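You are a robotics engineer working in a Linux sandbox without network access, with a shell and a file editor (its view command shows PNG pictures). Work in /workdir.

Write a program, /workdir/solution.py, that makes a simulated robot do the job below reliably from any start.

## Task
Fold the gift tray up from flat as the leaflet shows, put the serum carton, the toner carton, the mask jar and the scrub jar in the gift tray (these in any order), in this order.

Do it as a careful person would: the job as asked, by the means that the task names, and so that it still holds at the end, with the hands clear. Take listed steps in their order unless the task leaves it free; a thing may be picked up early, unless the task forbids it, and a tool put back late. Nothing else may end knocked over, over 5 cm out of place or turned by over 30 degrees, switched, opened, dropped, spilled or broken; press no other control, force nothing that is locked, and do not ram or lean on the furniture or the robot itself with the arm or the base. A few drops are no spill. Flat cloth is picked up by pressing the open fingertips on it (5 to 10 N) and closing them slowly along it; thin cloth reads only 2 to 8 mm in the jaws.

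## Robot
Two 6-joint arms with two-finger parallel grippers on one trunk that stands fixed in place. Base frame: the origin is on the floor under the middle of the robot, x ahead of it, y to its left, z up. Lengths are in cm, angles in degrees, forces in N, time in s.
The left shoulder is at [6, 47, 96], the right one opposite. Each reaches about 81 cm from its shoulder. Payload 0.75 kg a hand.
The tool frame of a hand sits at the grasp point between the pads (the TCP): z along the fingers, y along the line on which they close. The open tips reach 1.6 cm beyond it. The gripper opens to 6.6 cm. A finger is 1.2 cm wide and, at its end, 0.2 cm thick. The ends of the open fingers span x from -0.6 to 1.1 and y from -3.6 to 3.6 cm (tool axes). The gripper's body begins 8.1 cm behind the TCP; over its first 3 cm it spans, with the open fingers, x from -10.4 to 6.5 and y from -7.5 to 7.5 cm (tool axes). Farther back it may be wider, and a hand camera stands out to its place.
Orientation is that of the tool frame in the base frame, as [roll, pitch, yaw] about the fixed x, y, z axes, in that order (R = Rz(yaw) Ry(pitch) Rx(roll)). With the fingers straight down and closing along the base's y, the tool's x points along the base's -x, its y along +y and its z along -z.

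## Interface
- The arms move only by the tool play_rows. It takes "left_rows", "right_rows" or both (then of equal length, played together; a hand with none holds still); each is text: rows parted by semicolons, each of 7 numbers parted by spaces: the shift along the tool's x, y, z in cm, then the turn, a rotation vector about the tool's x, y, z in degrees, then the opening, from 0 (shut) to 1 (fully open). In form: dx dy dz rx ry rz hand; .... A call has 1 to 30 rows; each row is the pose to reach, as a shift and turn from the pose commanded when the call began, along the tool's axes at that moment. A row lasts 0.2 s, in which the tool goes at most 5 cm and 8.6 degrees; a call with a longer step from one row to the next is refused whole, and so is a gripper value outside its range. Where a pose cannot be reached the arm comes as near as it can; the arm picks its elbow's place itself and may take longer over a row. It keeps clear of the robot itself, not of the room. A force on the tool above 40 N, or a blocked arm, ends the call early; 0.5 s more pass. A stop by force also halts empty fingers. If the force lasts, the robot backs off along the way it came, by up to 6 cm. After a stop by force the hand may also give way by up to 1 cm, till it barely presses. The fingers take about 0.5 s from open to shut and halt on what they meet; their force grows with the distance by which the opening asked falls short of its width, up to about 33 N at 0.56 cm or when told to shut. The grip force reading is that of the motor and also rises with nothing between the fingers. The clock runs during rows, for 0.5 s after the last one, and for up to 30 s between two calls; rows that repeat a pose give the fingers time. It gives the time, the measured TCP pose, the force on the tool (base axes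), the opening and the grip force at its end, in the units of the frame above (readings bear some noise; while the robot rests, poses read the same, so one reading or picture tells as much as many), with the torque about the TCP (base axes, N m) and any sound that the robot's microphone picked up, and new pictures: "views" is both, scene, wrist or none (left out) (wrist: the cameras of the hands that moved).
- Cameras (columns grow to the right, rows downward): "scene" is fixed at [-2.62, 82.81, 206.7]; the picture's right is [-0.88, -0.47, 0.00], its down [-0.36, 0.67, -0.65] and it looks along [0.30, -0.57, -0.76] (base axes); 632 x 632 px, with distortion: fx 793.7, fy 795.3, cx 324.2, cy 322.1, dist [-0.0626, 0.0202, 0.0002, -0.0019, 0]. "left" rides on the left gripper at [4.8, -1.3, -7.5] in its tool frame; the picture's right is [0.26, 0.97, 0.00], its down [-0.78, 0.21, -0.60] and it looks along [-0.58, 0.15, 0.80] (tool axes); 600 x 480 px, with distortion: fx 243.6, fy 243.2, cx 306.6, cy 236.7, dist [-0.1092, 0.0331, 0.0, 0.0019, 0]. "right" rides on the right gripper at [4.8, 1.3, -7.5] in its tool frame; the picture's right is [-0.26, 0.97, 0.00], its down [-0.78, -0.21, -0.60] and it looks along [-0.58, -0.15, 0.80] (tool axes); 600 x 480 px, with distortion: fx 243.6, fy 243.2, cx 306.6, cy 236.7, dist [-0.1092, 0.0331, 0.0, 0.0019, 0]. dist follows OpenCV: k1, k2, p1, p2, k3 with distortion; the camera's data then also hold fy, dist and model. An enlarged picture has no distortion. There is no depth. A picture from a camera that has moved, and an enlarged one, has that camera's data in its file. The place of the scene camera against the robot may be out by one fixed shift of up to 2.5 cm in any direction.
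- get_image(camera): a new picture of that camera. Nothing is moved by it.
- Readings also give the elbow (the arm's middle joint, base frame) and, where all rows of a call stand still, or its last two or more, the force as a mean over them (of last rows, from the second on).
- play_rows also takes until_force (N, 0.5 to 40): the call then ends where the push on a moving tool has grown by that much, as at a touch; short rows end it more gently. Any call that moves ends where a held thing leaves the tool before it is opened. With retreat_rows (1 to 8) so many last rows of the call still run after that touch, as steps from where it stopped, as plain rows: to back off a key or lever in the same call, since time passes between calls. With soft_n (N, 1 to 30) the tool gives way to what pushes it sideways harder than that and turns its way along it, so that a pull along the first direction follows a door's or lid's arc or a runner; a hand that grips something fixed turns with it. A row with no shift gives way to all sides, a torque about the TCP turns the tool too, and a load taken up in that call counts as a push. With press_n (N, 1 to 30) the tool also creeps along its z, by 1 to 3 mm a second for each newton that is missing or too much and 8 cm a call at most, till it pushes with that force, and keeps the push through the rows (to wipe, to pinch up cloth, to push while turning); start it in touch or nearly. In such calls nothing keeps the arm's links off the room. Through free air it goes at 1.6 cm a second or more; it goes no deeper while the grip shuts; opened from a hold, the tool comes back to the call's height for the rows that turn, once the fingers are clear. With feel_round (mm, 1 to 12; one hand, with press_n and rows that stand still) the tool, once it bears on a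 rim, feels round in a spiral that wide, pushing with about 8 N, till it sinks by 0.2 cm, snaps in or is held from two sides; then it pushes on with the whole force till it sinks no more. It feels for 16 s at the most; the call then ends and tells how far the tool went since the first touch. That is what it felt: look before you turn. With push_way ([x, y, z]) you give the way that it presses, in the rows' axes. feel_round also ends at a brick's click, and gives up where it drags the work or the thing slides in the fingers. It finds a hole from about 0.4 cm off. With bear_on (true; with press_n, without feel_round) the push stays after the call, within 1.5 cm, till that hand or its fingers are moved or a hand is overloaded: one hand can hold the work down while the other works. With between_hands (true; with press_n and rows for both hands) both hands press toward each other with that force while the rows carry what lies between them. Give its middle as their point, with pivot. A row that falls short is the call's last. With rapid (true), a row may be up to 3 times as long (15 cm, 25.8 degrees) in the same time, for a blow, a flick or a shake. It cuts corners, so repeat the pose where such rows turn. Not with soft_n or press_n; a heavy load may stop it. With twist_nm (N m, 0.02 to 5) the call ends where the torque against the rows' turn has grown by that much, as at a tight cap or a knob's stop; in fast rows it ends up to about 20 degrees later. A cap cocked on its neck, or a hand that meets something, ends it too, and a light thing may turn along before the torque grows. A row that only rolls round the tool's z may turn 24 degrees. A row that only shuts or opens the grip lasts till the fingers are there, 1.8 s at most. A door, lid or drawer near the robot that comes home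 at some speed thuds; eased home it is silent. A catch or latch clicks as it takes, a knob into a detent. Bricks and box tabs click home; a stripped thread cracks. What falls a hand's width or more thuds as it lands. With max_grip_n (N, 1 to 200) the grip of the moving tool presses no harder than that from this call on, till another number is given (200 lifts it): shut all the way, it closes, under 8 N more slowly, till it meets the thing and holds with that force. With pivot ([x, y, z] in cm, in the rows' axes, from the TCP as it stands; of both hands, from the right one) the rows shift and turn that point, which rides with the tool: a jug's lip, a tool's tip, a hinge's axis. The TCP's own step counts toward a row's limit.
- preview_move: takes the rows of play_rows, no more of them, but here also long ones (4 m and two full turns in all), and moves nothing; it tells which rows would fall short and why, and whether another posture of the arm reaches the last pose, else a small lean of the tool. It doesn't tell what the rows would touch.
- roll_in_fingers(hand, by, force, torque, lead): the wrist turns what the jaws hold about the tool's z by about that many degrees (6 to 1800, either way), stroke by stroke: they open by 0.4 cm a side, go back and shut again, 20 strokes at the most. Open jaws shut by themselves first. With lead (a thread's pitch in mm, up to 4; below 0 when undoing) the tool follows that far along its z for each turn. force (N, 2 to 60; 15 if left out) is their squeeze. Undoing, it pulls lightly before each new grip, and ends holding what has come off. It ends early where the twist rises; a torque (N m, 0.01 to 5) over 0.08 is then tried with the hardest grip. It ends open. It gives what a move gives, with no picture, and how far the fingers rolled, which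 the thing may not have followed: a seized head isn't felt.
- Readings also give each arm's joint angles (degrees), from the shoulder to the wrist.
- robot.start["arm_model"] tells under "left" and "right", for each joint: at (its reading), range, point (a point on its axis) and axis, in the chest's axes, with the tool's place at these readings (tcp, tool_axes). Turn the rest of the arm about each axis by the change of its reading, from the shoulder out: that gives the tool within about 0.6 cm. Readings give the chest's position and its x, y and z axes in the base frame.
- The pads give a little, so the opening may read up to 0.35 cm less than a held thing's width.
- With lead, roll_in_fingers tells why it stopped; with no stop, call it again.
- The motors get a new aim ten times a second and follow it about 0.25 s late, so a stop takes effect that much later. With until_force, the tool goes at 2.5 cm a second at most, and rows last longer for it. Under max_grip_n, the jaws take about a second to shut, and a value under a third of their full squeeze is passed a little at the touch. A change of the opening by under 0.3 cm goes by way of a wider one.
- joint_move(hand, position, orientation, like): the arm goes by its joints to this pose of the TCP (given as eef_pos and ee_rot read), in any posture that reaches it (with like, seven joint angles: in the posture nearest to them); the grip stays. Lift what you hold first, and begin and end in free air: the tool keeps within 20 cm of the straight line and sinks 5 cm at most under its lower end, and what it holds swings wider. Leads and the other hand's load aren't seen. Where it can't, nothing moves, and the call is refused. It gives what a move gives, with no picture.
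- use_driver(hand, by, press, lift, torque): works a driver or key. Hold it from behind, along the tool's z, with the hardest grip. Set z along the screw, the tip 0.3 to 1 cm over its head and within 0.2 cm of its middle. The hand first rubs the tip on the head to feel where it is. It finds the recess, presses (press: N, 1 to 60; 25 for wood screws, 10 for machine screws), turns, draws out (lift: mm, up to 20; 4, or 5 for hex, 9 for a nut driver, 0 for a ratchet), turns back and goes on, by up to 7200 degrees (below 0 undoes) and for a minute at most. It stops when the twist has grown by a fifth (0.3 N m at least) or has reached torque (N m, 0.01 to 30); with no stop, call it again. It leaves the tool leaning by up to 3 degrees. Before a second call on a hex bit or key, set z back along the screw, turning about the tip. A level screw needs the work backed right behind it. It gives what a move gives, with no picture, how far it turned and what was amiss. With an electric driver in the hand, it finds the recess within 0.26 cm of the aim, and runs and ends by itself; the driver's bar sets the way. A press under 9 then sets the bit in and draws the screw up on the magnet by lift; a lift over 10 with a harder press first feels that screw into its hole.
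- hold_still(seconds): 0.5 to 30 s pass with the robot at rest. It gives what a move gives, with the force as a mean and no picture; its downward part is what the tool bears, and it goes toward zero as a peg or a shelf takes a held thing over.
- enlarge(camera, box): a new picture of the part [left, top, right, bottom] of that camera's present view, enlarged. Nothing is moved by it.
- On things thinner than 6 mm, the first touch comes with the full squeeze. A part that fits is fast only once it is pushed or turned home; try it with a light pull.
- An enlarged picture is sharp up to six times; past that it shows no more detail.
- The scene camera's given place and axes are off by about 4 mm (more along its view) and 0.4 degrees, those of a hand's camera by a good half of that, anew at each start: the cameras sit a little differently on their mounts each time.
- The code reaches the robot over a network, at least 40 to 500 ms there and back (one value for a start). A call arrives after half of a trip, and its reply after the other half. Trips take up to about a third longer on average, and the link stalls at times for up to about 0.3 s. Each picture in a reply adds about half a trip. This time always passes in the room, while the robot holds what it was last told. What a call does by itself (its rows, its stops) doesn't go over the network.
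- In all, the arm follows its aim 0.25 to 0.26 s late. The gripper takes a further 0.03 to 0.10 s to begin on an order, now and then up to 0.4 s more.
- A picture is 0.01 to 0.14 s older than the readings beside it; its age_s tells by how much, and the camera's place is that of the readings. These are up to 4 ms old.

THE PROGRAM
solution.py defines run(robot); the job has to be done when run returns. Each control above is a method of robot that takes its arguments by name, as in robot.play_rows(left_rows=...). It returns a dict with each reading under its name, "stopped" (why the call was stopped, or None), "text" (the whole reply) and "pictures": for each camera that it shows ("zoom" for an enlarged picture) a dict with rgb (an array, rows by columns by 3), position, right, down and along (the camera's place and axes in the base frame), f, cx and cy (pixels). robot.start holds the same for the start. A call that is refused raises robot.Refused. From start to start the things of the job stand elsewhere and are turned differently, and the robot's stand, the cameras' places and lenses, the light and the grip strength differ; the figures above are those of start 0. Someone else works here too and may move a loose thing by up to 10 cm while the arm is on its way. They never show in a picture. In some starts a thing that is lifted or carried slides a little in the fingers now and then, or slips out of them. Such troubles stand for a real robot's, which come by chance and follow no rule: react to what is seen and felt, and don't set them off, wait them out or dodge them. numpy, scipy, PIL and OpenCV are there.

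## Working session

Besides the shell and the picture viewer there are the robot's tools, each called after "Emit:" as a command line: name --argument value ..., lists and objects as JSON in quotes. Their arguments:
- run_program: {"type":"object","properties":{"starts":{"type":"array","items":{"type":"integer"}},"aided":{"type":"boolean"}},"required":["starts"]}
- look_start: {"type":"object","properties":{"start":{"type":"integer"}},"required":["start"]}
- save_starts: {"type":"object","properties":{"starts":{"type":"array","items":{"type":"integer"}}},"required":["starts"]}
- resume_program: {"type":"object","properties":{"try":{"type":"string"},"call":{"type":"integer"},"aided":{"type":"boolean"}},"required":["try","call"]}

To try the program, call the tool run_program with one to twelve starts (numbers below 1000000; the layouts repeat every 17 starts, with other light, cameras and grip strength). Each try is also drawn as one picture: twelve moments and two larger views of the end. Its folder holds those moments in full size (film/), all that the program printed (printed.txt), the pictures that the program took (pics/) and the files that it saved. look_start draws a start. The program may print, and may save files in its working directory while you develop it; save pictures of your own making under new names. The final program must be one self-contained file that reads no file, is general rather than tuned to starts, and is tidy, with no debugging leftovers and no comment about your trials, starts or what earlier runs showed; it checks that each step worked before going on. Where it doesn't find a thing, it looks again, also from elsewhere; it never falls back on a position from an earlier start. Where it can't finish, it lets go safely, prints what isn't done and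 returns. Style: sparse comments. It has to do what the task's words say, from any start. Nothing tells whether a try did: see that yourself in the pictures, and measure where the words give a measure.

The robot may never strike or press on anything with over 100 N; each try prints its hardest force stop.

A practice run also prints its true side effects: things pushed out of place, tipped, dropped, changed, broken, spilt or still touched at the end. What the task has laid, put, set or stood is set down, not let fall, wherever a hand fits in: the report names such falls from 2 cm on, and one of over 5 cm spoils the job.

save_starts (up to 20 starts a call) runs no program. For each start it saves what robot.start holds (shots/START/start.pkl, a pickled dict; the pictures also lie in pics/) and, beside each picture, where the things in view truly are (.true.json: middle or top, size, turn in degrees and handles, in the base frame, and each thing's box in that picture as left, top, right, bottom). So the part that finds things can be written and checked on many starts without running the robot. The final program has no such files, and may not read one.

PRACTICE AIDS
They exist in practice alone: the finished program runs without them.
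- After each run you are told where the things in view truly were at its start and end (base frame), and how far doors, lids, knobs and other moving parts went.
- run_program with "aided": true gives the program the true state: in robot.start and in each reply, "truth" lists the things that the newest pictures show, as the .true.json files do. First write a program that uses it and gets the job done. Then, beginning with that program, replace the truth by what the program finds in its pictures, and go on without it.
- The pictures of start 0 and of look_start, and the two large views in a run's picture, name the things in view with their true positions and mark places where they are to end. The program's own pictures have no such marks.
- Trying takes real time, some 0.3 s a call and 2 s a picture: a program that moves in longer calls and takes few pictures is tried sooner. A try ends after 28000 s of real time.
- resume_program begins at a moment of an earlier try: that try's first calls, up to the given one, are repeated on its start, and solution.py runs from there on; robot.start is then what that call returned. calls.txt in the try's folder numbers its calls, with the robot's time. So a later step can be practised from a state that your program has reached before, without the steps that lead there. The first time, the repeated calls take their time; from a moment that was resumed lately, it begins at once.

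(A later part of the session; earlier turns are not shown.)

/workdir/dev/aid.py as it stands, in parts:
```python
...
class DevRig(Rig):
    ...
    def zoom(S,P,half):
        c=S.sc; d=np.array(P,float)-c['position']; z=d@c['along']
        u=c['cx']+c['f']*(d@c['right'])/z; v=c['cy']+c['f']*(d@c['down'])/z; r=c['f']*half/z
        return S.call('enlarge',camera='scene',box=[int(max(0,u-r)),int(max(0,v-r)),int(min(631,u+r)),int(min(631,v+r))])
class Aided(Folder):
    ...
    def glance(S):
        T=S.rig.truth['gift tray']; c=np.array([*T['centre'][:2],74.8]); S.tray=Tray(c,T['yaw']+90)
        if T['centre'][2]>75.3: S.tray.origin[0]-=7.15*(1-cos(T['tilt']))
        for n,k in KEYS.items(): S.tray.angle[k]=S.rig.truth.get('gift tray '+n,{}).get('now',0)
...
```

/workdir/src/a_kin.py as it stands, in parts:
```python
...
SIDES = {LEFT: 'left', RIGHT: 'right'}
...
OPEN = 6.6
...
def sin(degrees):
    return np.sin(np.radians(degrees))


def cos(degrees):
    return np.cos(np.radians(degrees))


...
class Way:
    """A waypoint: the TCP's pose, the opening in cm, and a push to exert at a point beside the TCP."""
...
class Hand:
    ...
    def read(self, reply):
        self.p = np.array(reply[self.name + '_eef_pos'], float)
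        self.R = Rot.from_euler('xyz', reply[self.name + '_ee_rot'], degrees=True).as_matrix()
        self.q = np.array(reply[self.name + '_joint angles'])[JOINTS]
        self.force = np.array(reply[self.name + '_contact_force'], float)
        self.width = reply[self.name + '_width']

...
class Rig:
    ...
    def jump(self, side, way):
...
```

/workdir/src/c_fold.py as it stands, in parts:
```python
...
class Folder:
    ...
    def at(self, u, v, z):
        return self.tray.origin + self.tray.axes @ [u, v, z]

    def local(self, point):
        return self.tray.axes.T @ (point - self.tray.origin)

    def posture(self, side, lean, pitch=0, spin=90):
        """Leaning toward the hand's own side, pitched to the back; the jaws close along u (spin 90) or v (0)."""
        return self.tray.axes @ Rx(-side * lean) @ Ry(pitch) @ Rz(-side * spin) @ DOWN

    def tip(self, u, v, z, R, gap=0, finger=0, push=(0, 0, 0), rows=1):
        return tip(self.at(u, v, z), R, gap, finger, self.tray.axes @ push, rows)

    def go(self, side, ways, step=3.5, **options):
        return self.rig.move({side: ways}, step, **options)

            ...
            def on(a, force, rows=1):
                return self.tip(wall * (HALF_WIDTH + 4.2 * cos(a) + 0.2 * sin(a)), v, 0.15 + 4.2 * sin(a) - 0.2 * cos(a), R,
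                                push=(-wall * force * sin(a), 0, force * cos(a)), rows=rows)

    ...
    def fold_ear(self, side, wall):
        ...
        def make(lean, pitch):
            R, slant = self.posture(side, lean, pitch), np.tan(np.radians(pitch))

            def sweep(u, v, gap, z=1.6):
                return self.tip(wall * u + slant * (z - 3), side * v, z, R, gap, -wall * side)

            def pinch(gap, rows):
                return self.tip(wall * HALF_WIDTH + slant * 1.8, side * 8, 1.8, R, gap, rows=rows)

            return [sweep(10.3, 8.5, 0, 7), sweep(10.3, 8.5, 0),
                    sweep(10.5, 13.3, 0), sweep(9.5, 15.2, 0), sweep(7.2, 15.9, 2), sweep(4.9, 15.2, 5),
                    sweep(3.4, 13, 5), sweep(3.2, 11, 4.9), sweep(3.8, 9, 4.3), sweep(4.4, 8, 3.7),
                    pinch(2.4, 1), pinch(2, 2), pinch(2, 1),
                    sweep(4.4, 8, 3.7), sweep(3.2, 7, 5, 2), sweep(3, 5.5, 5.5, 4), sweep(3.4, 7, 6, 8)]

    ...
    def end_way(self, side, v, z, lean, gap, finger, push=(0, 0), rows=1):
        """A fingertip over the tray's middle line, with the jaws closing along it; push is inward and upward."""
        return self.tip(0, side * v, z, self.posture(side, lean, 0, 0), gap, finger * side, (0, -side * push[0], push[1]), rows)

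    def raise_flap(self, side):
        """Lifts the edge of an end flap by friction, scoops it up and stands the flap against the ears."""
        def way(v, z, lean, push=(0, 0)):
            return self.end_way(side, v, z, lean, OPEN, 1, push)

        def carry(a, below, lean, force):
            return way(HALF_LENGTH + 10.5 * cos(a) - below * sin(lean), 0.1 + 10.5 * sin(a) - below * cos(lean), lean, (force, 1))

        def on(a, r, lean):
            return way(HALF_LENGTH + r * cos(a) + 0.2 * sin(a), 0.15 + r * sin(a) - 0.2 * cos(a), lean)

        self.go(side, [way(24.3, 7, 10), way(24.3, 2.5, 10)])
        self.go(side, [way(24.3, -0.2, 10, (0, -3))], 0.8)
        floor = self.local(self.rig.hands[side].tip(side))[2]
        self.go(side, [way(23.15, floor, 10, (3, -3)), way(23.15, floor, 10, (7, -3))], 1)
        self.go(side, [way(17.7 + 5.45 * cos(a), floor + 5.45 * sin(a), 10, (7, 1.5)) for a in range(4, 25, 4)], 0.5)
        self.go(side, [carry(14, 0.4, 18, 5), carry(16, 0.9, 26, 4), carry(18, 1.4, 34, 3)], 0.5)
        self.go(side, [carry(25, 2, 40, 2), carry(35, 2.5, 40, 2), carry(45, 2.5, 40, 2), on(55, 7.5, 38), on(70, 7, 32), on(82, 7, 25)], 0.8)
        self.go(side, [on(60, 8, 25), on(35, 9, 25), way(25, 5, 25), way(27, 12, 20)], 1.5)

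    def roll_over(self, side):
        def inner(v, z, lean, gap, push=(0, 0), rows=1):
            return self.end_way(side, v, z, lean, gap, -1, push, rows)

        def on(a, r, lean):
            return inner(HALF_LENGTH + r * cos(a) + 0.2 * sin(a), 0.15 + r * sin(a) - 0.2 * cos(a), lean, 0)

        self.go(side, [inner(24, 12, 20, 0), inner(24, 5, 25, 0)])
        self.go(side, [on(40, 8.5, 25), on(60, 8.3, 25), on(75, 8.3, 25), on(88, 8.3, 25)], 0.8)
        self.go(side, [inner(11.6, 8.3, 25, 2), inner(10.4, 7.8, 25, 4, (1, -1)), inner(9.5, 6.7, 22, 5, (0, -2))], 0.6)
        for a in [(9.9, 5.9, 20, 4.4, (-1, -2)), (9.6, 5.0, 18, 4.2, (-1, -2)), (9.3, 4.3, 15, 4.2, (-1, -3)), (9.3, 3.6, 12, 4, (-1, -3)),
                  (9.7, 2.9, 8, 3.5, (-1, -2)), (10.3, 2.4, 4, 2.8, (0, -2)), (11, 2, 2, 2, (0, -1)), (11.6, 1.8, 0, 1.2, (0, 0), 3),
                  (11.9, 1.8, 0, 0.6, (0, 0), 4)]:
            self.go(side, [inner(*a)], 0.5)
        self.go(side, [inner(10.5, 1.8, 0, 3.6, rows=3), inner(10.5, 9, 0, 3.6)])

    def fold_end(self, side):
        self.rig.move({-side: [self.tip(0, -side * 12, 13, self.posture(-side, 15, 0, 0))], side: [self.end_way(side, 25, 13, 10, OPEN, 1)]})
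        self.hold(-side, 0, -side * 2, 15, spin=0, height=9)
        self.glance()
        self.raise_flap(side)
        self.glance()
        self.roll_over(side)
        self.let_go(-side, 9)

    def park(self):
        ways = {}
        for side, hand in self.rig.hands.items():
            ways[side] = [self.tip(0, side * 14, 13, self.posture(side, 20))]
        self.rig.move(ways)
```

Emit:
resume_program --try "041_start7" --call 38 --aided true

```text
start 7: the program ran to its end; ended at 296 s after 98 calls; force stops 0; side effects: none; picture: runs/042_start7/film.png
truly, at the start (base frame, cm): gift tray middle [38.6, -2.1, 74.9], turned -90.0 degrees; serum carton middle [33.0, 35.6, 76.3], turned 27.0 degrees; gift tray inside top [39.0, -2.1, 75.1], turned -90.0 degrees; toner carton middle [47.7, -38.5, 76.5], turned -43.0 degrees; mask jar middle [48.2, 32.8, 76.8], turned -82.0 degrees; scrub jar middle [52.5, -24.9, 76.8], turned -165.0 degrees; gift tray right outer wall middle [38.7, -17.2, 74.9], turned to 0.0 degrees (shut 90.0, open 0.0); gift tray right wall top middle [38.7, -20.1, 74.9], turned to -0.0 degrees (shut 90.0, open 0.0); gift tray right inner wall middle [38.8, -22.9, 74.9], turned to 0.0 degrees (shut 90.0, open 0.0); gift tray right front ear middle [29.1, -17.6, 74.9], turned to 0.0 degrees (shut 90.0, open 0.0); gift tray right back ear middle [48.3, -17.4, 74.9], turned to 0.0 degrees (shut 90.0, open 0.0); gift tray left front ear middle [28.9, 13.3, 74.9], turned to 0.0 degrees (shut 90.0, open 0.0); gift tray left outer wall middle [38.5, 13.1, 74.9], turned to 0.0 degrees (shut 90.0, open 0.0); gift tray left wall top middle [38.4, 16.0, 74.9], turned to -0.0 degrees (shut 90.0, open 0.0); blue work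 board middle [40.6, -2.1, 74.4], turned -90.0 degrees; gift tray left inner wall middle [38.4, 18.8, 74.9], turned to -0.0 degrees (shut 90.0, open 0.0)
truly, at the end (base frame, cm): gift tray middle [38.2, -1.7, 74.9], turned -93.0 degrees; serum carton middle [33.0, 35.6, 76.3], turned 26.0 degrees; gift tray inside top [38.6, -1.7, 75.1], turned -93.0 degrees; toner carton middle [47.6, -38.7, 76.5], turned -42.0 degrees; mask jar middle [48.2, 32.7, 76.8], turned -82.0 degrees; scrub jar middle [52.4, -24.9, 76.8], turned -165.0 degrees; gift tray right back ear middle [41.8, -14.4, 77.7], turned to 84.1 degrees (shut 90.0, open 0.0); gift tray right front ear middle [33.2, -14.1, 77.8], turned to 82.0 degrees (shut 90.0, open 0.0); gift tray left back ear middle [43.2, 10.4, 77.7], turned to 88.7 degrees (shut 90.0, open 0.0); gift tray left front ear middle [34.6, 10.9, 77.8], turned to 88.2 degrees (shut 90.0, open 0.0); gift tray right outer wall middle [37.4, -16.8, 75.0], turned to 0.5 degrees (shut 90.0, open 0.0); gift tray left outer wall middle [39.1, 13.5, 75.0], turned to 0.6 degrees (shut 90.0, open 0.0); gift tray right wall top middle [37.2, -19.7, 75.0], turned to -0.5 degrees (shut 90.0, open 0.0); gift tray left wall top middle [39.2, 16.3, 75.0], turned to -0.6 degrees (shut 90.0, open 0.0); gift tray right inner wall middle [37.1, -22.5, 75.0], turned to -0.4 degrees (shut 90.0, open 0.0); gift tray left inner wall middle [39.4, 19.2, 75.0], turned to -0.7 degrees (shut 90.0, open 0.0)
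truly, parts that move: gift tray right outer wall turns from 90 (shut) to 0 (open) degrees: 0 at the start, 0 to 2.4 on the way, 0.5 at the end; gift tray right wall top turns from 90 (shut) to 0 (open) degrees: -0 at the start, -0.5 to 10.2 on the way, -0.5 at the end; gift tray right inner wall turns from 90 (shut) to 0 (open) degrees: 0 at the start, -0.4 to 10.1 on the way, -0.4 at the end; gift tray right front ear turns from 90 (shut) to 0 (open) degrees: 0 at the start, -78.4 to 156.3 on the way, 82 at the end; gift tray right back ear turns from 90 (shut) to 0 (open) degrees: 0 at the start, -78.9 to 161.4 on the way, 84.1 at the end; gift tray left front ear turns from 90 (shut) to 0 (open) degrees: 0 at the start, -78.4 to 165.4 on the way, 88.2 at the end; gift tray left outer wall turns from 90 (shut) to 0 (open) degrees: 0 at the start, 0 to 2.4 on the way, 0.6 at the end; gift tray left wall top turns from 90 (shut) to 0 (open) degrees: -0 at the start, -0.6 to 11.1 on the way, -0.6 at the end
 rbe=84 rfe=82 T38.3,-1.6,-3
[81] raise_flap l [-0.   7.7  9.8][-0.  13.7  7. ] e[-0. -0. -0.] F[-5.  5.  1.] q5=44 bw=83 fw=82 lbe=89 lfe=88 rbe=84 rfe=82 T38.3,-1.6,-3
[82] raise_flap l [-0.1 20.9 14.3][-0.1 27.1 12. ] e[-0.1  0.1  0. ] F[ 0.  0. -3.] q5=53 bw=83 fw=82 lbe=89 lfe=88 rbe=84 rfe=82 T38.3,-1.6,-3
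[83] roll_over l [ 0.  24.   5.1] e[0.  0.  0.1] F[ 2. -1.  2.] q5=40 bw=83 fw=82 lbe=89 lfe=88 rbe=84 rfe=82 T38.3,-1.6,-3
[84] roll_over l [-0.  13.   8.4] e[-0.  0. -0.] F[-4.  4. -0.] q5=43 bw=83 fw=82 lbe=89 lfe=88 rbe=84 rfe=82 T38.3,-1.6,-3
[85] roll_over l [-0.1  9.9  6.3][-0.1 14.5  4.5] e[-0.1  0.4 -0.3] F[-4.  5.  2.] q5=42 bw=83 fw=82 lbe=89 lfe=88 rbe=84 rfe=82 T38.3,-1.6,-3
[86] roll_over l [ 0.  10.6  5.4][ 0.1 14.8  4. ] e[ 0.1  0.7 -0.4] F[-5.  4.  0.] q5=42 bw=83 fw=82 lbe=89 lfe=88 rbe=84 rfe=82 T38.3,-1.6,-3
[87] roll_over l [ 0.2 10.4  4.5][ 0.2 14.4  3.3] e[ 0.2  0.8 -0.4] F[-4.  5.  2.] q5=43 bw=83 fw=82 lbe=89 lfe=88 rbe=84 rfe=82 T38.3,-1.6,-3
[88] roll_over l [ 0.1 10.2  3.7][ 0.1 14.3  2.7] e[ 0.2  0.8 -0.6] F[-6.  5.  1.] q5=45 bw=83 fw=82 lbe=89 lfe=88 rbe=84 rfe=82 T38.3,-1.6,-3
[89] roll_over l [ 0.  10.2  3. ][ 0.1 14.1  2.3] e[ 0.1  0.9 -0.6] F[-4.  5.  1.] q5=47 bw=83 fw=82 lbe=89 lfe=88 rbe=84 rfe=82 T38.3,-1.6,-3
[90] roll_over l [ 0.2 10.4  2.6][ 0.2 13.9  2.2] e[ 0.2  0.7 -0.3] F[-3.  3.  2.] q5=50 bw=83 fw=82 lbe=89 lfe=88 rbe=84 rfe=82 T38.3,-1.6,-3
[91] roll_over l [-0.2 10.6  2.1][-0.2 13.3  1.9] e[-0.1  0.2 -0.3] F[-4.  6.  2.] q5=54 bw=83 fw=82 lbe=89 lfe=88 rbe=84 rfe=82 T38.3,-1.6,-3
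[92] roll_over l [-0.  11.1  1.8][-0.  13.1  1.8] e[-0.   0.1 -0.2] F[-4.  5.  1.] q5=55 bw=83 fw=82 lbe=89 lfe=88 rbe=84 rfe=82 T38.2,-1.6,-3
[93] roll_over l [ 0.1 11.6  1.7][ 0.1 12.7  1.7] e[ 0.1 -0.  -0.1] F[-1.  2.  1.] q5=56 bw=83 fw=82 lbe=89 lfe=88 rbe=84 rfe=82 T38.2,-1.6,-3
[94] roll_over l [-0.  12.   1.7][-0.  12.5  1.7] e[-0.   0.1 -0.1] F[-2.  3.  1.] q5=57 bw=83 fw=82 lbe=89 lfe=88 rbe=84 rfe=82 T38.2,-1.7,-3
[95] roll_over l [-0.1 10.5  8.9][-0.1 14.1  8.9] e[-0.1 -0.  -0.1] F[-0. -0. -3.] q5=66 bw=83 fw=82 lbe=89 lfe=88 rbe=84 rfe=82 T38.2,-1.7,-3
[96] let_go r [-0.4 -2.6  8.9] e[-0.  -0.1 -0.1] F[-0. -0. -3.] q5=53 bw=83 fw=82 lbe=89 lfe=88 rbe=84 rfe=82 T38.2,-1.7,-3
[97] park l [ 0.  14.  13.1] e[ 0.  -0.   0.1] F[ 6. -5. -2.] q5=53 bw=83 fw=82 lbe=89 lfe=88 rbe=84 rfe=82 T38.2,-1.7,-3
[97] park r [ -0. -14.  13.] e[-0.  0. -0.] F[ 5.  5. -1.] q5=48 bw=83 fw=82 lbe=89 lfe=88 rbe=84 rfe=82 T38.2,-1.7,-3
```

```bash
cd /workdir; grep -v "let_go\|park\|roll_over" runs/042_start7/printed.txt | sed -n 3,100p | awk 'NR<=20 || /raise_flap/' | cut -c1-150
```

```text
[5] fold_ear r [-10.3  -8.3   6.8] e[-0.   0.3 -0.2] F[0. 0. 2.] q5=30 bw=95 fw=91 lbe=-44 lfe=-44 rbe=-44 rfe=-43 T37.7,-3.0,-4
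[6] hold l [-4.6  4.9  2.3] e[ 0.  -0.1 -0.2] F[ 1. -0.  2.] q5=39 bw=95 fw=91 lbe=-44 lfe=-44 rbe=-44 rfe=-43 T37.7,-3.0,-4
[7] hold l [-5.8  5.5  0.1] e[ 0.3  0.5 -0.2] F[ 4. -1. 11.] q5=35 bw=95 fw=83 lbe=-44 lfe=-41 rbe=-44 rfe=-43 T37.5,-2.9,-4
[8] hold l [-6.   5.9  0.1] e[-0.2  0.4 -0.4] F[  5. -10.   6.] q5=35 bw=95 fw=83 lbe=-44 lfe=-41 rbe=-44 rfe=-41 T37.3,-2.7,-4
[9] fold_ear r [-10.4  -8.2   1.8] e[-0.1  0.3  0.2] F[-1.  0.  5.] q5=22 bw=95 fw=83 lbe=-44 lfe=-41 rbe=-44 rfe=-40 T37.3,-2.6,-4
[10] fold_ear r [ -4.9 -15.2   1.7][-10.  -15.2   1.7] e[-0.1  0.   0.1] F[-5. -3.  1.] q5=22 bw=95 fw=83 lbe=-44 lfe=-41 rbe=-44 rfe=57 T37.3,-2.6,-4
[11] fold_ear r [-4.5 -8.   1.5][-8.2 -8.   1.5] e[-0.1  0.  -0.1] F[-3. -5.  2.] q5=26 bw=95 fw=85 lbe=-44 lfe=-41 rbe=-44 rfe=138 T37.8,-1.3,-2
[12] fold_ear r [-5.9 -8.   1.8][-7.8 -8.   1.8] e[ 0.3  0.  -0. ] F[ 5.  3. -3.] q5=25 bw=95 fw=83 lbe=-44 lfe=-41 rbe=-44 rfe=156 T37.8,-1.3,-2
[13] fold_ear r [-3.3 -7.1  8. ][-9.3 -7.1  8. ] e[ 0.1 -0.1  0. ] F[ 3.  3. -2.] q5=36 bw=95 fw=83 lbe=-44 lfe=-41 rbe=-44 rfe=83 T37.8,-1.3,-2
[15] fold_ear r [10.2 -8.8  6.9] e[-0.1 -0.2 -0.1] F[-6. -4.  0.] q5=54 bw=95 fw=83 lbe=-44 lfe=-41 rbe=-44 rfe=83 T37.8,-1.3,-2
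[16] hold l [4.8 5.2 2.5] e[ 0.2  0.2 -0. ] F[ 1. -2.  3.] q5=49 bw=95 fw=83 lbe=-44 lfe=-41 rbe=-44 rfe=83 T37.8,-1.3,-2
[17] hold l [5.5 5.2 0.1] e[-0.6  0.2 -0.2] F[-12.   9.  12.] q5=49 bw=83 fw=83 lbe=-38 lfe=-41 rbe=-40 rfe=83 T38.5,-1.4,-2
[18] hold l [5.4 5.5 0.1] e[-0.2  0.3 -0.3] F[ 6. -9.  8.] q5=48 bw=83 fw=83 lbe=-38 lfe=-41 rbe=-40 rfe=83 T38.5,-1.4,-2
[19] fold_ear r [10.2 -8.6  1.8] e[-0.1 -0.1  0.2] F[1. 0. 2.] q5=48 bw=83 fw=83 lbe=-38 lfe=-41 rbe=-40 rfe=83 T38.5,-1.4,-2
[20] fold_ear r [ 10.2 -15.3   1.6][  5.2 -15.3   1.6] e[ 0.3 -0.1  0. ] F[ 7.  2. -3.] q5=40 bw=86 fw=83 lbe=-38 lfe=-41 rbe=56 rfe=83 T38.5,-1.4,-2
[21] fold_ear r [ 8.  -8.2  1.4][ 4.3 -8.2  1.5] e[-0.1 -0.2 -0.1] F[-6. -5.  0.] q5=42 bw=86 fw=83 lbe=-38 lfe=-41 rbe=142 rfe=83 T38.4,-1.3,-2
[22] fold_ear r [ 7.8 -8.   1.6][ 5.9 -8.   1.6] e[-0.3 -0.  -0.2] F[-6. -4.  1.] q5=44 bw=86 fw=83 lbe=-38 lfe=-41 rbe=161 rfe=83 T38.2,-1.2,-3
[23] fold_ear r [ 9.4 -7.   8. ][ 3.4 -7.1  7.9] e[-0. -0. -0.] F[ 4.  4. -3.] q5=51 bw=84 fw=83 lbe=-38 lfe=-41 rbe=85 rfe=83 T38.2,-1.2,-3
[26] fold_ear l [-10.2   8.4   7.2] e[ 0.1 -0.1  0.2] F[ 2. -1.  3.] q5=36 bw=84 fw=83 lbe=-38 lfe=-41 rbe=85 rfe=83 T38.2,-1.2,-3
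[27] hold r [-4.8 -4.8  2.4] e[-0.2  0.2 -0.1] F[1. 1. 1.] q5=33 bw=84 fw=83 lbe=-38 lfe=-41 rbe=85 rfe=83 T38.2,-1.2,-3
[51] raise_flap r [ -0.  -24.3   2.7][ -0.  -17.8   3.9] e[-0.   0.   0.2] F[2. 1. 3.] q5=38 bw=83 fw=82 lbe=89 lfe=89 rbe=85 rfe=82 T38.4,-1.6,-3
[52] raise_flap r [ -0.1 -24.4  -0. ][ -0.1 -17.9   1.1] e[-0.1 -0.1  0.2] F[-2. -4. 12.] q5=34 bw=83 fw=82 lbe=89 lfe=89 rbe=85 rfe=82 T38.4,-1.6,-3
[53] raise_flap r [ -0.3 -22.6  -0. ][ -0.  -16.2   1.3] e[-0.1  0.5  0.1] F[ -4. -13.   6.] q5=34 bw=83 fw=82 lbe=89 lfe=88 rbe=84 rfe=82 T38.4,-1.4,
[54] raise_flap r [ -0.3 -22.2   2.1][  0.1 -15.8   3.5] e[-0.1  0.4  0. ] F[ -3. -13.  -2.] q5=37 bw=83 fw=82 lbe=89 lfe=88 rbe=84 rfe=82 riw=10 row=
[55] raise_flap r [ -0.1 -20.8   2.6][ -0.  -15.4   6.4] e[-0.   0.8  0.5] F[0. 1. 2.] q5=34 bw=83 fw=82 lbe=89 lfe=88 rbe=84 rfe=82 T38.4,-1.2,-3
[56] raise_flap r [ -0.1 -13.6   7. ][-0.1 -7.6  9.9] e[-0.1  0.1 -0. ] F[-5. -5.  1.] q5=38 bw=83 fw=82 lbe=89 lfe=88 rbe=84 rfe=82 T38.4,-1.2,-3
[57] raise_flap r [ -0.1 -27.   11.9][ -0.1 -20.8  14.1] e[-0.1  0.  -0.1] F[-2. -1. -4.] q5=49 bw=83 fw=82 lbe=89 lfe=88 rbe=84 rfe=82 T38.4,-1.2,-3
[76] raise_flap l [ 0.1 17.9  3.8][ 0.  24.4  2.7] e[0.  0.1 0.2] F[ 2. -1.  2.] q5=42 bw=83 fw=82 lbe=89 lfe=88 rbe=84 rfe=82 T38.4,-1.1,-3
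[77] raise_flap l [-0.2 18.1  1.1][-0.2 24.6 -0. ] e[-0.2  0.3  0.1] F[-3.  3. 11.] q5=39 bw=83 fw=82 lbe=89 lfe=88 rbe=84 rfe=82 T38.4,-1.2,-3
[78] raise_flap l [ 0.2 16.4  1.3][-0.2 22.8 -0. ] e[ 0.  -0.2  0.1] F[-5. 14.  8.] q5=39 bw=83 fw=82 lbe=89 lfe=88 rbe=84 rfe=82 T38.3,-1.4,-3
[79] raise_flap l [ 0.3 15.9  3.6][-0.2 22.3  2.2] e[ 0.1 -0.3  0.2] F[-2. 12. -2.] q5=42 bw=83 fw=82 lbe=89 lfe=88 liw=11 low=2 lwt=11 rbe=84 rfe=82 
[80] raise_flap l [-0.  15.4  6.5][-0.1 20.8  2.7] e[-0.1 -0.9  0.5] F[ 1. -0.  2.] q5=39 bw=83 fw=82 lbe=89 lfe=88 rbe=84 rfe=82 T38.3,-1.6,-3
[81] raise_flap l [-0.   7.7  9.8][-0.  13.7  7. ] e[-0. -0. -0.] F[-5.  5.  1.] q5=44 bw=83 fw=82 lbe=89 lfe=88 rbe=84 rfe=82 T38.3,-1.6,-3
[82] raise_flap l [-0.1 20.9 14.3][-0.1 27.1 12. ] e[-0.1  0.1  0. ] F[ 0.  0. -3.] q5=53 bw=83 fw=82 lbe=89 lfe=88 rbe=84 rfe=82 T38.3,-1.6,-3
```

```bash
cd /workdir; python3 - <<'E'
s=open('src/c_fold.py').read()
a=s.index("    def raise_flap("); b=s.index("    def roll_over(")
s=s[:a]+'''    def start_flap(self, side):
        """Lifts the edge of an end flap by friction until it takes a set."""
        def way(v, z, push=(0, 0)):
            return self.end_way(side, v, z, 10, OPEN, 1, push)

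        def arc(a, force):
            return way(edge - 5.45 * (1 - cos(a)), floor + 5.45 * sin(a), (force * cos(a) + 1.5 * sin(a), 1.5 * cos(a) - force * sin(a)))

        hand = self.rig.hands[side]
        self.go(side, [way(24.3, 7), way(24.3, 2.5)])
        self.go(side, [way(24.3, -0.2, (0, -3))], 0.8)
        floor = self.local(hand.tip(side))[2]
        self.go(side, [way(23.15, floor, (3, -3)), way(23.15, floor, (7, -3))], 1)
        edge = np.clip(abs(self.local(hand.tip(side))[1]), 22.6, 23.7)
        self.go(side, [arc(a, 7) for a in range(4, 25, 4)], 0.5)
        self.go(side, [arc(a, 5) for a in range(28, 57, 4)], 0.5)
        self.go(side, [arc(a, 1) for a in (50, 40, 30)] + [way(24.5, 3), way(25.5, 10)], 1.2)

'''+s[b:]
s=s.replace("""        self.go(side, [inner(24, 12, 20, 0), inner(24, 5, 25, 0)])
        self.go(side, [on(40, 8.5, 25), on(60, 8.3, 25), on(75, 8.3, 25), on(88, 8.3, 25)], 0.8)
""","""        self.go(side, [inner(24.5, 8, 30, 0), inner(24.5, 2, 35, 0)])
        self.go(side, [inner(24.3, 0.1, 35, 0), inner(22, 0.1, 35, 0)], 0.6)
        self.go(side, [on(7, 8.9, 37), on(18, 8.2, 40), on(35, 7.7, 40)], 0.6)
        self.go(side, [on(55, 7.7, 35), on(72, 8, 30), on(88, 8.3, 25)], 0.8)
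""").replace("self.raise_flap(side)","self.start_flap(side)")
s=s.replace("sweep(3.4, 13, 5), sweep(3.2, 11, 4.9), sweep(3.8, 9, 4.3), sweep(4.4, 8, 3.7),","sweep(3.4, 13, 6), sweep(3.2, 11, 6), sweep(3.6, 9, 5), sweep(4.4, 8, 3.8),")
open('src/c_fold.py','w').write(s)
E
cat > dev/e24.py <<'E'
def run(robot):
    S=Aided(robot)
    for s in SIDES:
        H=S.rig.hands[s]; S.go(s,[Way(H.p+[0,0,1],H.R,0)])
    for s in SIDES: S.rig.jump(s,S.tip(0,s*14,14,S.posture(s,20)))
    for s in (-1,1):
        S.glance(); S.fold_end(s)
    S.park(); S.rig.zoom(S.at(0,0,3),25)
E
grep -n "park" runs/042_start7/printed.txt | cut -c1-30; RES=7 ./mk2 dev/e24.py; sed -i 's/ + " T{T/ + " T{T/' dev/aid.py
```

```text
23:[25] park l [ 0.2 14.  12.8
24:[25] park r [  0.1 -13.9  1
45:[46] park l [ 0.1 13.9 13.2
46:[46] park r [  0.  -13.8  1
99:[97] park l [ 0.  14.  13.1
100:[97] park r [ -0. -14.  13
```

Emit:
resume_program --try "042_start7" --call 84 --aided true

```text
start 7: the program ran to its end; ended at 314 s after 58 calls; force stops 0; side effects: none; picture: runs/043_start7/film.png
truly, at the start (base frame, cm): gift tray middle [38.6, -2.1, 74.9], turned -90.0 degrees; serum carton middle [33.0, 35.6, 76.3], turned 27.0 degrees; gift tray inside top [39.0, -2.1, 75.1], turned -90.0 degrees; toner carton middle [47.7, -38.5, 76.5], turned -43.0 degrees; mask jar middle [48.2, 32.8, 76.8], turned -82.0 degrees; scrub jar middle [52.5, -24.9, 76.8], turned -165.0 degrees; gift tray right outer wall middle [38.7, -17.2, 74.9], turned to 0.0 degrees (shut 90.0, open 0.0); gift tray right wall top middle [38.7, -20.1, 74.9], turned to -0.0 degrees (shut 90.0, open 0.0); gift tray right inner wall middle [38.8, -22.9, 74.9], turned to 0.0 degrees (shut 90.0, open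 0.0); gift tray right front ear middle [29.1, -17.6, 74.9], turned to 0.0 degrees (shut 90.0, open 0.0); gift tray right back ear middle [48.3, -17.4, 74.9], turned to 0.0 degrees (shut 90.0, open 0.0); gift tray left front ear middle [28.9, 13.3, 74.9], turned to 0.0 degrees (shut 90.0, open 0.0); gift tray left outer wall middle [38.5, 13.1, 74.9], turned to 0.0 degrees (shut 90.0, open 0.0); gift tray left wall top middle [38.4, 16.0, 74.9], turned to -0.0 degrees (shut 90.0, open 0.0); blue work board middle [40.6, -2.1, 74.4], turned -90.0 degrees; gift tray left inner wall middle [38.4, 18.8, 74.9], turned to -0.0 degrees (shut 90.0, open 0.0)
truly, at the end (base frame, cm): gift tray middle [38.3, -0.7, 74.9], turned -93.0 degrees; serum carton middle [33.0, 35.6, 76.3], turned 26.0 degrees; gift tray inside top [38.7, -0.8, 75.1], turned -93.0 degrees; toner carton middle [47.6, -38.8, 76.5], turned -42.0 degrees; scrub jar middle [52.5, -25.0, 76.8], turned -165.0 degrees; gift tray left inner wall middle [39.1, 12.6, 80.7], turned to 51.8 degrees (shut 90.0, open 0.0); gift tray left outer wall middle [39.1, 13.4, 77.0], turned to 51.2 degrees (shut 90.0, open 0.0); gift tray right back ear middle [41.6, -13.8, 77.3], turned to 78.6 degrees (shut 90.0, open 0.0); gift tray right front ear middle [32.9, -14.8, 77.3], turned to 49.7 degrees (shut 90.0, open 0.0); gift tray left front ear middle [35.1, 11.6, 77.3], turned to 92.3 degrees (shut 90.0, open 0.0); gift tray left back ear middle [42.9, 11.2, 77.3], turned to 91.5 degrees (shut 90.0, open 0.0); gift tray right outer wall middle [37.5, -15.9, 75.0], turned to 0.0 degrees (shut 90.0, open 0.0); gift tray right wall top middle [37.4, -18.8, 75.0], turned to 0.1 degrees (shut 90.0, open 0.0); gift tray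 right inner wall middle [37.2, -21.6, 75.0], turned to -0.1 degrees (shut 90.0, open 0.0); gift tray back wall middle [45.4, -1.1, 77.5], turned to 91.8 degrees (shut 90.0, open 0.0); gift tray front wall middle [31.3, -0.4, 77.5], turned to 91.8 degrees (shut 90.0, open 0.0)
truly, parts that move: gift tray right outer wall turns from 90 (shut) to 0 (open) degrees: 0 at the start, 0 to 0.8 on the way, 0 at the end; gift tray right wall top turns from 90 (shut) to 0 (open) degrees: -0 at the start, -0 to 0.1 on the way, 0.1 at the end; gift tray right inner wall turns from 90 (shut) to 0 (open) degrees: 0 at the start, -0.1 to 0 on the way, -0.1 at the end; gift tray right front ear turns from 90 (shut) to 0 (open) degrees: 0 at the start, 0 to 49.7 on the way, 49.7 at the end; gift tray right back ear turns from 90 (shut) to 0 (open) degrees: 0 at the start, -44.2 to 152 on the way, 78.6 at the end; gift tray left front ear turns from 90 (shut) to 0 (open) degrees: 0 at the start, -43.5 to 172 on the way, 92.3 at the end; gift tray left outer wall turns from 90 (shut) to 0 (open) degrees: 0 at the start, 0 to 90.9 on the way, 51.2 at the end; gift tray left wall top turns from 90 (shut) to 0 (open) degrees: -0 at the start, -0 to 95.4 on the way, 50.9 at the end
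l [ 0.1 23.  -0.2] e[ 0.1  1.  -0.3] F[-9. 10.  5.] q5=37 bw=84 fw=82 lbe=91 lfe=92 lwt=9 rbe=79 T38.2,-0.4,-2
[43] roll_over l [ 0.4 19.5  4.4] e[ 0.4  0.5 -0. ] F[-1.  4. -2.] q5=41 bw=84 fw=82 lbe=91 lfe=92 liw=13 low=6 lwt=49 rbe=79 T38.3,-0.6,-3
[44] roll_over l [ 0.3 13.4  8.5] e[0.3 0.4 0. ] F[-4.  6.  2.] q5=42 bw=84 fw=82 lbe=91 lfe=92 liw=8 low=63 lwt=41 rbe=79 T38.3,-0.6,-3
[45] roll_over l [0.2 9.6 6.9][ 0.2 14.3  5. ] e[0.2 0.1 0.2] F[-4.  3.  4.] q5=41 bw=84 fw=82 lbe=91 lfe=92 liw=11 low=82 lwt=61 rbe=79 T38.3,-0.6,-3
[46] roll_over l [ 0.2 10.5  5.8][ 0.3 14.6  4.3] e[ 0.3  0.6 -0.1] F[-3.  4.  4.] q5=41 bw=84 fw=82 lbe=91 lfe=92 liw=11 low=67 lwt=88 rbe=79 T38.3,-0.6,-3
[47] roll_over l [0.2 9.9 5.1][ 0.3 14.   3.9] e[0.2 0.3 0.2] F[-5.  4.  6.] q5=42 bw=86 fw=86 lbe=92 lfe=96 liw=11 low=72 lwt=95 rbe=79 T38.3,-0.6,-3
[48] roll_over l [0.3 9.6 4.9][ 0.3 13.7  3.9] e[0.3 0.3 0.7] F[-7.  8. 14.] q5=44 bw=87 fw=87 lbe=105 lfe=107 liw=17 low=75 lwt=91 rbe=79 T38.3,-0.7,-3
[49] roll_over l [0.3 9.  4.5][ 0.4 13.   3.6] e[ 0.3 -0.3  0.9] F[-4.  4. 14.] q5=46 bw=91 fw=92 lbe=116 lfe=119 liw=18 low=83 lwt=91 rbe=79 T38.3,-0.7,-3
[50] roll_over l [0.3 9.  4.5][ 0.4 12.8  3.9] e[ 0.3 -0.5  1.6] F[-8.  6. 19.] q5=49 bw=91 fw=92 lbe=116 lfe=119 liw=18 low=83 lwt=91 rbe=79 T38.3,-0.7,-3
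[51] roll_over l [0.4 9.  4.5][ 0.4 12.8  4.1] e[ 0.3 -0.7  2. ] F[-10.  10.  24.] q5=52 bw=92 fw=92 lbe=116 lfe=118 liw=20 low=83 lwt=89 rbe=79 T38.3,-0.7,-3
[52] roll_over l [0.4 8.9 4.5][ 0.4 12.8  4.2] e[ 0.3 -1.1  2.4] F[-11.  10.  24.] q5=54 bw=92 fw=92 lbe=116 lfe=118 liw=22 low=83 lwt=88 rbe=79 T38.3,-0.7,-3
[53] roll_over l [0.4 8.9 4.5][ 0.4 12.8  4.3] e[ 0.3 -1.3  2.6] F[-9. 10. 26.] q5=55 bw=92 fw=92 lbe=116 lfe=118 liw=24 low=84 lwt=86 rbe=79 T38.3,-0.7,-3
[54] roll_over l [0.5 9.5 4.3][ 0.5 12.2  4.1] e[ 0.4 -1.3  2.4] F[-5.  5. 23.] q5=56 bw=92 fw=92 lbe=102 lfe=111 liw=96 low=91 lwt=27 rbe=79 T38.3,-0.7,-3
[55] roll_over l [-0.2 10.4  8.8][-0.2 14.   8.9] e[-0.2 -0.1 -0.1] F[ 0.  0. -3.] q5=65 bw=92 fw=92 lbe=92 lfe=92 liw=52 low=51 lwt=51 rbe=79 T38.3,-0.7,-3
[56] let_go r [-0.1 -3.   9. ] e[-0.  0. -0.] F[-0. -1. -2.] q5=55 bw=92 fw=92 lbe=92 lfe=92 liw=52 low=51 lwt=51 rbe=79 T38.3,-0.7,-3
[57] park l [ 0.1 14.  13. ] e[0.1 0.  0. ] F[ 5. -4. -0.] q5=52 bw=92 fw=92 lbe=92 lfe=92 liw=52 low=51 lwt=51 rbe=79 T38.3,-0.7,-3
[57] park r [ -0. -14.  13.] e[-0. -0.  0.] F[ 5.  4. -2.] q5=49 bw=92 fw=92 lbe=92 lfe=92 liw=52 low=51 lwt=51 rbe=79 T38.3,-0.7,-3
```

```bash
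cd /workdir; grep "flap\|roll\|>>" runs/043_start7/printed.txt | sed 's/q5=[0-9]*//; s/start_flap//; s/roll_over//; s/ \+/ /g' | cut -c1-170 | head -36
```

```text
[9] r [ 0.1 -24.3 2.7][ 0.1 -17.8 3.8] e[0.1 0. 0.2] F[1. 0. 2.] bw=84 fw=82 lbe=92 lfe=92 rbe=79 T38.3,-0.4,-2
[10] r [ -0. -24.3 -0. ][ -0. -17.8 1.1] e[-0. -0. 0.2] F[-0. -1. 11.] bw=84 fw=82 lbe=91 lfe=92 rbe=79 T38.3,-0.4,-2
[11] r [ -0.2 -22.6 -0. ][ 0.2 -16.1 1.3] e[0. 0.5 0.1] F[ -5. -14. 8.] bw=84 fw=82 lbe=91 lfe=92 rbe=79 T38.3,-0.2,-2
[12] r [ -0.1 -22.1 1.9][ 0.3 -15.6 3.2] e[ 0.1 -0. -0.2] F[ -2. -13. -2.] bw=84 fw=82 lbe=91 lfe=92 rbe=79 T38.3,0.0,-2
[13] r [ -0.8 -18.9 4.4][ -0.7 -12.5 5.8] e[-0.7 1.2 0. ] F[-1. -1. -3.] bw=84 fw=82 lbe=91 lfe=92 rbe=79 T38.3,0.0,-2
[14] r [ 0. -25.7 9.9][ 0. -19.2 11. ] e[ 0. -0.2 -0.1] F[-2. -0. -4.] bw=84 fw=82 lbe=91 lfe=92 rbe=79 T38.3,0.0,-2
[15] r [ 0.1 -24.5 2. ] e[0.1 0. 0.1] F[1. 0. 1.] bw=84 fw=82 lbe=91 lfe=92 rbe=79 T38.3,0.0,-2
[16] r [ 0.1 -22.1 0.1] e[ 0.1 -0.1 0. ] F[-4. -2. 2.] bw=84 fw=82 lbe=91 lfe=92 rbe=79 T38.3,0.1,-2
[17] r [ 0. -19. 4.3] e[ 0. -0.1 -0.1] F[-1. 0. -5.] bw=84 fw=82 lbe=91 lfe=92 rbe=79 T38.3,0.1,-2
[18] r [ -0.2 -13. 8.4] e[-0.2 0. -0.1] F[-4. -3. 0.] bw=84 fw=82 lbe=91 lfe=92 rbe=79 T38.3,0.1,-2
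[19] r [ -0.1 -14.4 4.5][-0.2 -9.8 6.3] e[-0.2 -0.3 -0.4] F[-4. -5. 2.] bw=84 fw=82 lbe=91 lfe=92 rbe=79 T38.3,0.1,-2
[20] r [ 0. -14.7 4. ][ -0. -10.5 5.4] e[-0. -0.6 -0.4] F[-4. -4. 2.] bw=84 fw=82 lbe=91 lfe=92 rbe=79 T38.3,0.1,-2
[21] r [ 0. -14.2 3.3][ -0. -10.2 4.6] e[-0. -0.6 -0.4] F[-4. -4. 1.] bw=84 fw=82 lbe=91 lfe=92 rbe=79 T38.3,0.1,-2
[22] r [ -0. -14.1 2.7][ -0.1 -10. 3.7] e[-0.1 -0.7 -0.6] F[-4. -5. 2.] bw=84 fw=82 lbe=91 lfe=92 rbe=79 T38.3,0.1,-2
[23] r [ -0. -14. 2.3][ -0.1 -10.1 3. ] e[-0.1 -0.7 -0.5] F[-4. -5. 1.] bw=84 fw=82 lbe=91 lfe=92 rbe=79 T38.3,0.1,-2
[24] r [ 0. -13.8 2.1][ 0. -10.4 2.5] e[ 0. -0.6 -0.4] F[-4. -4. 0.] bw=84 fw=82 lbe=91 lfe=92 rbe=79 T38.3,0.1,-2
[25] r [ -0.2 -13.3 1.9][ -0.2 -10.5 2.1] e[-0.2 -0.2 -0.3] F[-4. -5. 1.] bw=84 fw=82 lbe=91 lfe=92 rbe=79 T38.3,0.1,-2
[26] r [ -0.1 -13.1 1.7][ -0.1 -11.1 1.8] e[-0.1 -0.1 -0.2] F[-4. -4. 2.] bw=84 fw=82 lbe=91 lfe=92 rbe=79 T38.3,0.1,-2
[27] r [ -0.1 -12.9 1.7][ -0.1 -11.7 1.7] e[-0.1 -0.1 -0.1] F[-4. -6. 1.] bw=84 fw=82 lbe=91 lfe=92 rbe=79 T38.3,0.1,-2
[28] r [ -0.2 -12.4 1.7][ -0.2 -11.8 1.7] e[-0.2 0.1 -0.1] F[-4. -4. 2.] bw=84 fw=82 lbe=91 lfe=92 rbe=83 T38.3,0.1,-2
[29] r [ -0. -14.1 9.1][ -0. -10.5 9.1] e[-0. -0. 0.1] F[-1. -0. -3.] bw=84 fw=82 lbe=91 lfe=92 rbe=79 T38.3,0.1,-2
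[35] l [ 0.1 17.6 3.6][ 0.1 24.1 2.5] e[ 0.1 -0.2 -0. ] F[ 1. -1. 2.] bw=84 fw=82 lbe=91 lfe=92 rbe=79 T38.3,0.1,-2
[36] l [-0.1 17.7 1.1][-0.1 24.2 -0. ] e[-0.1 -0.1 0.2] F[-2. 2. 13.] bw=84 fw=82 lbe=91 lfe=92 rbe=79 T38.3,0.1,-2
[37] l [ 0.2 16.4 1.3][-0.1 22.9 -0. ] e[ 0. -0.2 0.1] F[-3. 14. 4.] bw=84 fw=82 lbe=91 lfe=92 rbe=79 T38.2,-0.2,-2
[38] l [ 0.3 15.9 3.2][-0.1 22.3 1.8] e[ 0.1 0. -0.3] F[-1. 14. -2.] bw=84 fw=82 lbe=91 lfe=92 liw=11 lwt=11 rbe=79 T38.2,-0.4,-2
[39] l [-0.2 13.3 5.7][-0.4 19.7 4.3] e[-0.3 -0.7 -0. ] F[-0. 4. -2.] bw=84 fw=82 lbe=91 lfe=92 liw=14 low=14 lwt=30 rbe=79 T38.2,-0.4,-2
[40] l [-0.1 19. 11. ][-0.1 25.5 9.9] e[-0.1 -0. -0.1] F[ 1. 1. -2.] bw=84 fw=82 lbe=91 lfe=92 lwt=11 rbe=79 T38.2,-0.4,-2
[41] l [-0. 24.5 2.1] e[-0. -0. 0.1] F[ 2. -1. 2.] bw=84 fw=82 lbe=91 lfe=92 lwt=11 rbe=79 T38.2,-0.4,-2
[42] l [ 0.1 23. -0.2] e[ 0.1 1. -0.3] F[-9. 10. 5.] bw=84 fw=82 lbe=91 lfe=92 lwt=9 rbe=79 T38.2,-0.4,-2
[43] l [ 0.4 19.5 4.4] e[ 0.4 0.5 -0. ] F[-1. 4. -2.] bw=84 fw=82 lbe=91 lfe=92 liw=13 low=6 lwt=49 rbe=79 T38.3,-0.6,-3
[44] l [ 0.3 13.4 8.5] e[0.3 0.4 0. ] F[-4. 6. 2.] bw=84 fw=82 lbe=91 lfe=92 liw=8 low=63 lwt=41 rbe=79 T38.3,-0.6,-3
[45] l [0.2 9.6 6.9][ 0.2 14.3 5. ] e[0.2 0.1 0.2] F[-4. 3. 4.] bw=84 fw=82 lbe=91 lfe=92 liw=11 low=82 lwt=61 rbe=79 T38.3,-0.6,-3
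[46] l [ 0.2 10.5 5.8][ 0.3 14.6 4.3] e[ 0.3 0.6 -0.1] F[-3. 4. 4.] bw=84 fw=82 lbe=91 lfe=92 liw=11 low=67 lwt=88 rbe=79 T38.3,-0.6,-3
[47] l [0.2 9.9 5.1][ 0.3 14. 3.9] e[0.2 0.3 0.2] F[-5. 4. 6.] bw=86 fw=86 lbe=92 lfe=96 liw=11 low=72 lwt=95 rbe=79 T38.3,-0.6,-3
[48] l [0.3 9.6 4.9][ 0.3 13.7 3.9] e[0.3 0.3 0.7] F[-7. 8. 14.] bw=87 fw=87 lbe=105 lfe=107 liw=17 low=75 lwt=91 rbe=79 T38.3,-0.7,-3
[49] l [0.3 9. 4.5][ 0.4 13. 3.6] e[ 0.3 -0.3 0.9] F[-4. 4. 14.] bw=91 fw=92 lbe=116 lfe=119 liw=18 low=83 lwt=91 rbe=79 T38.3,-0.7,-3
```

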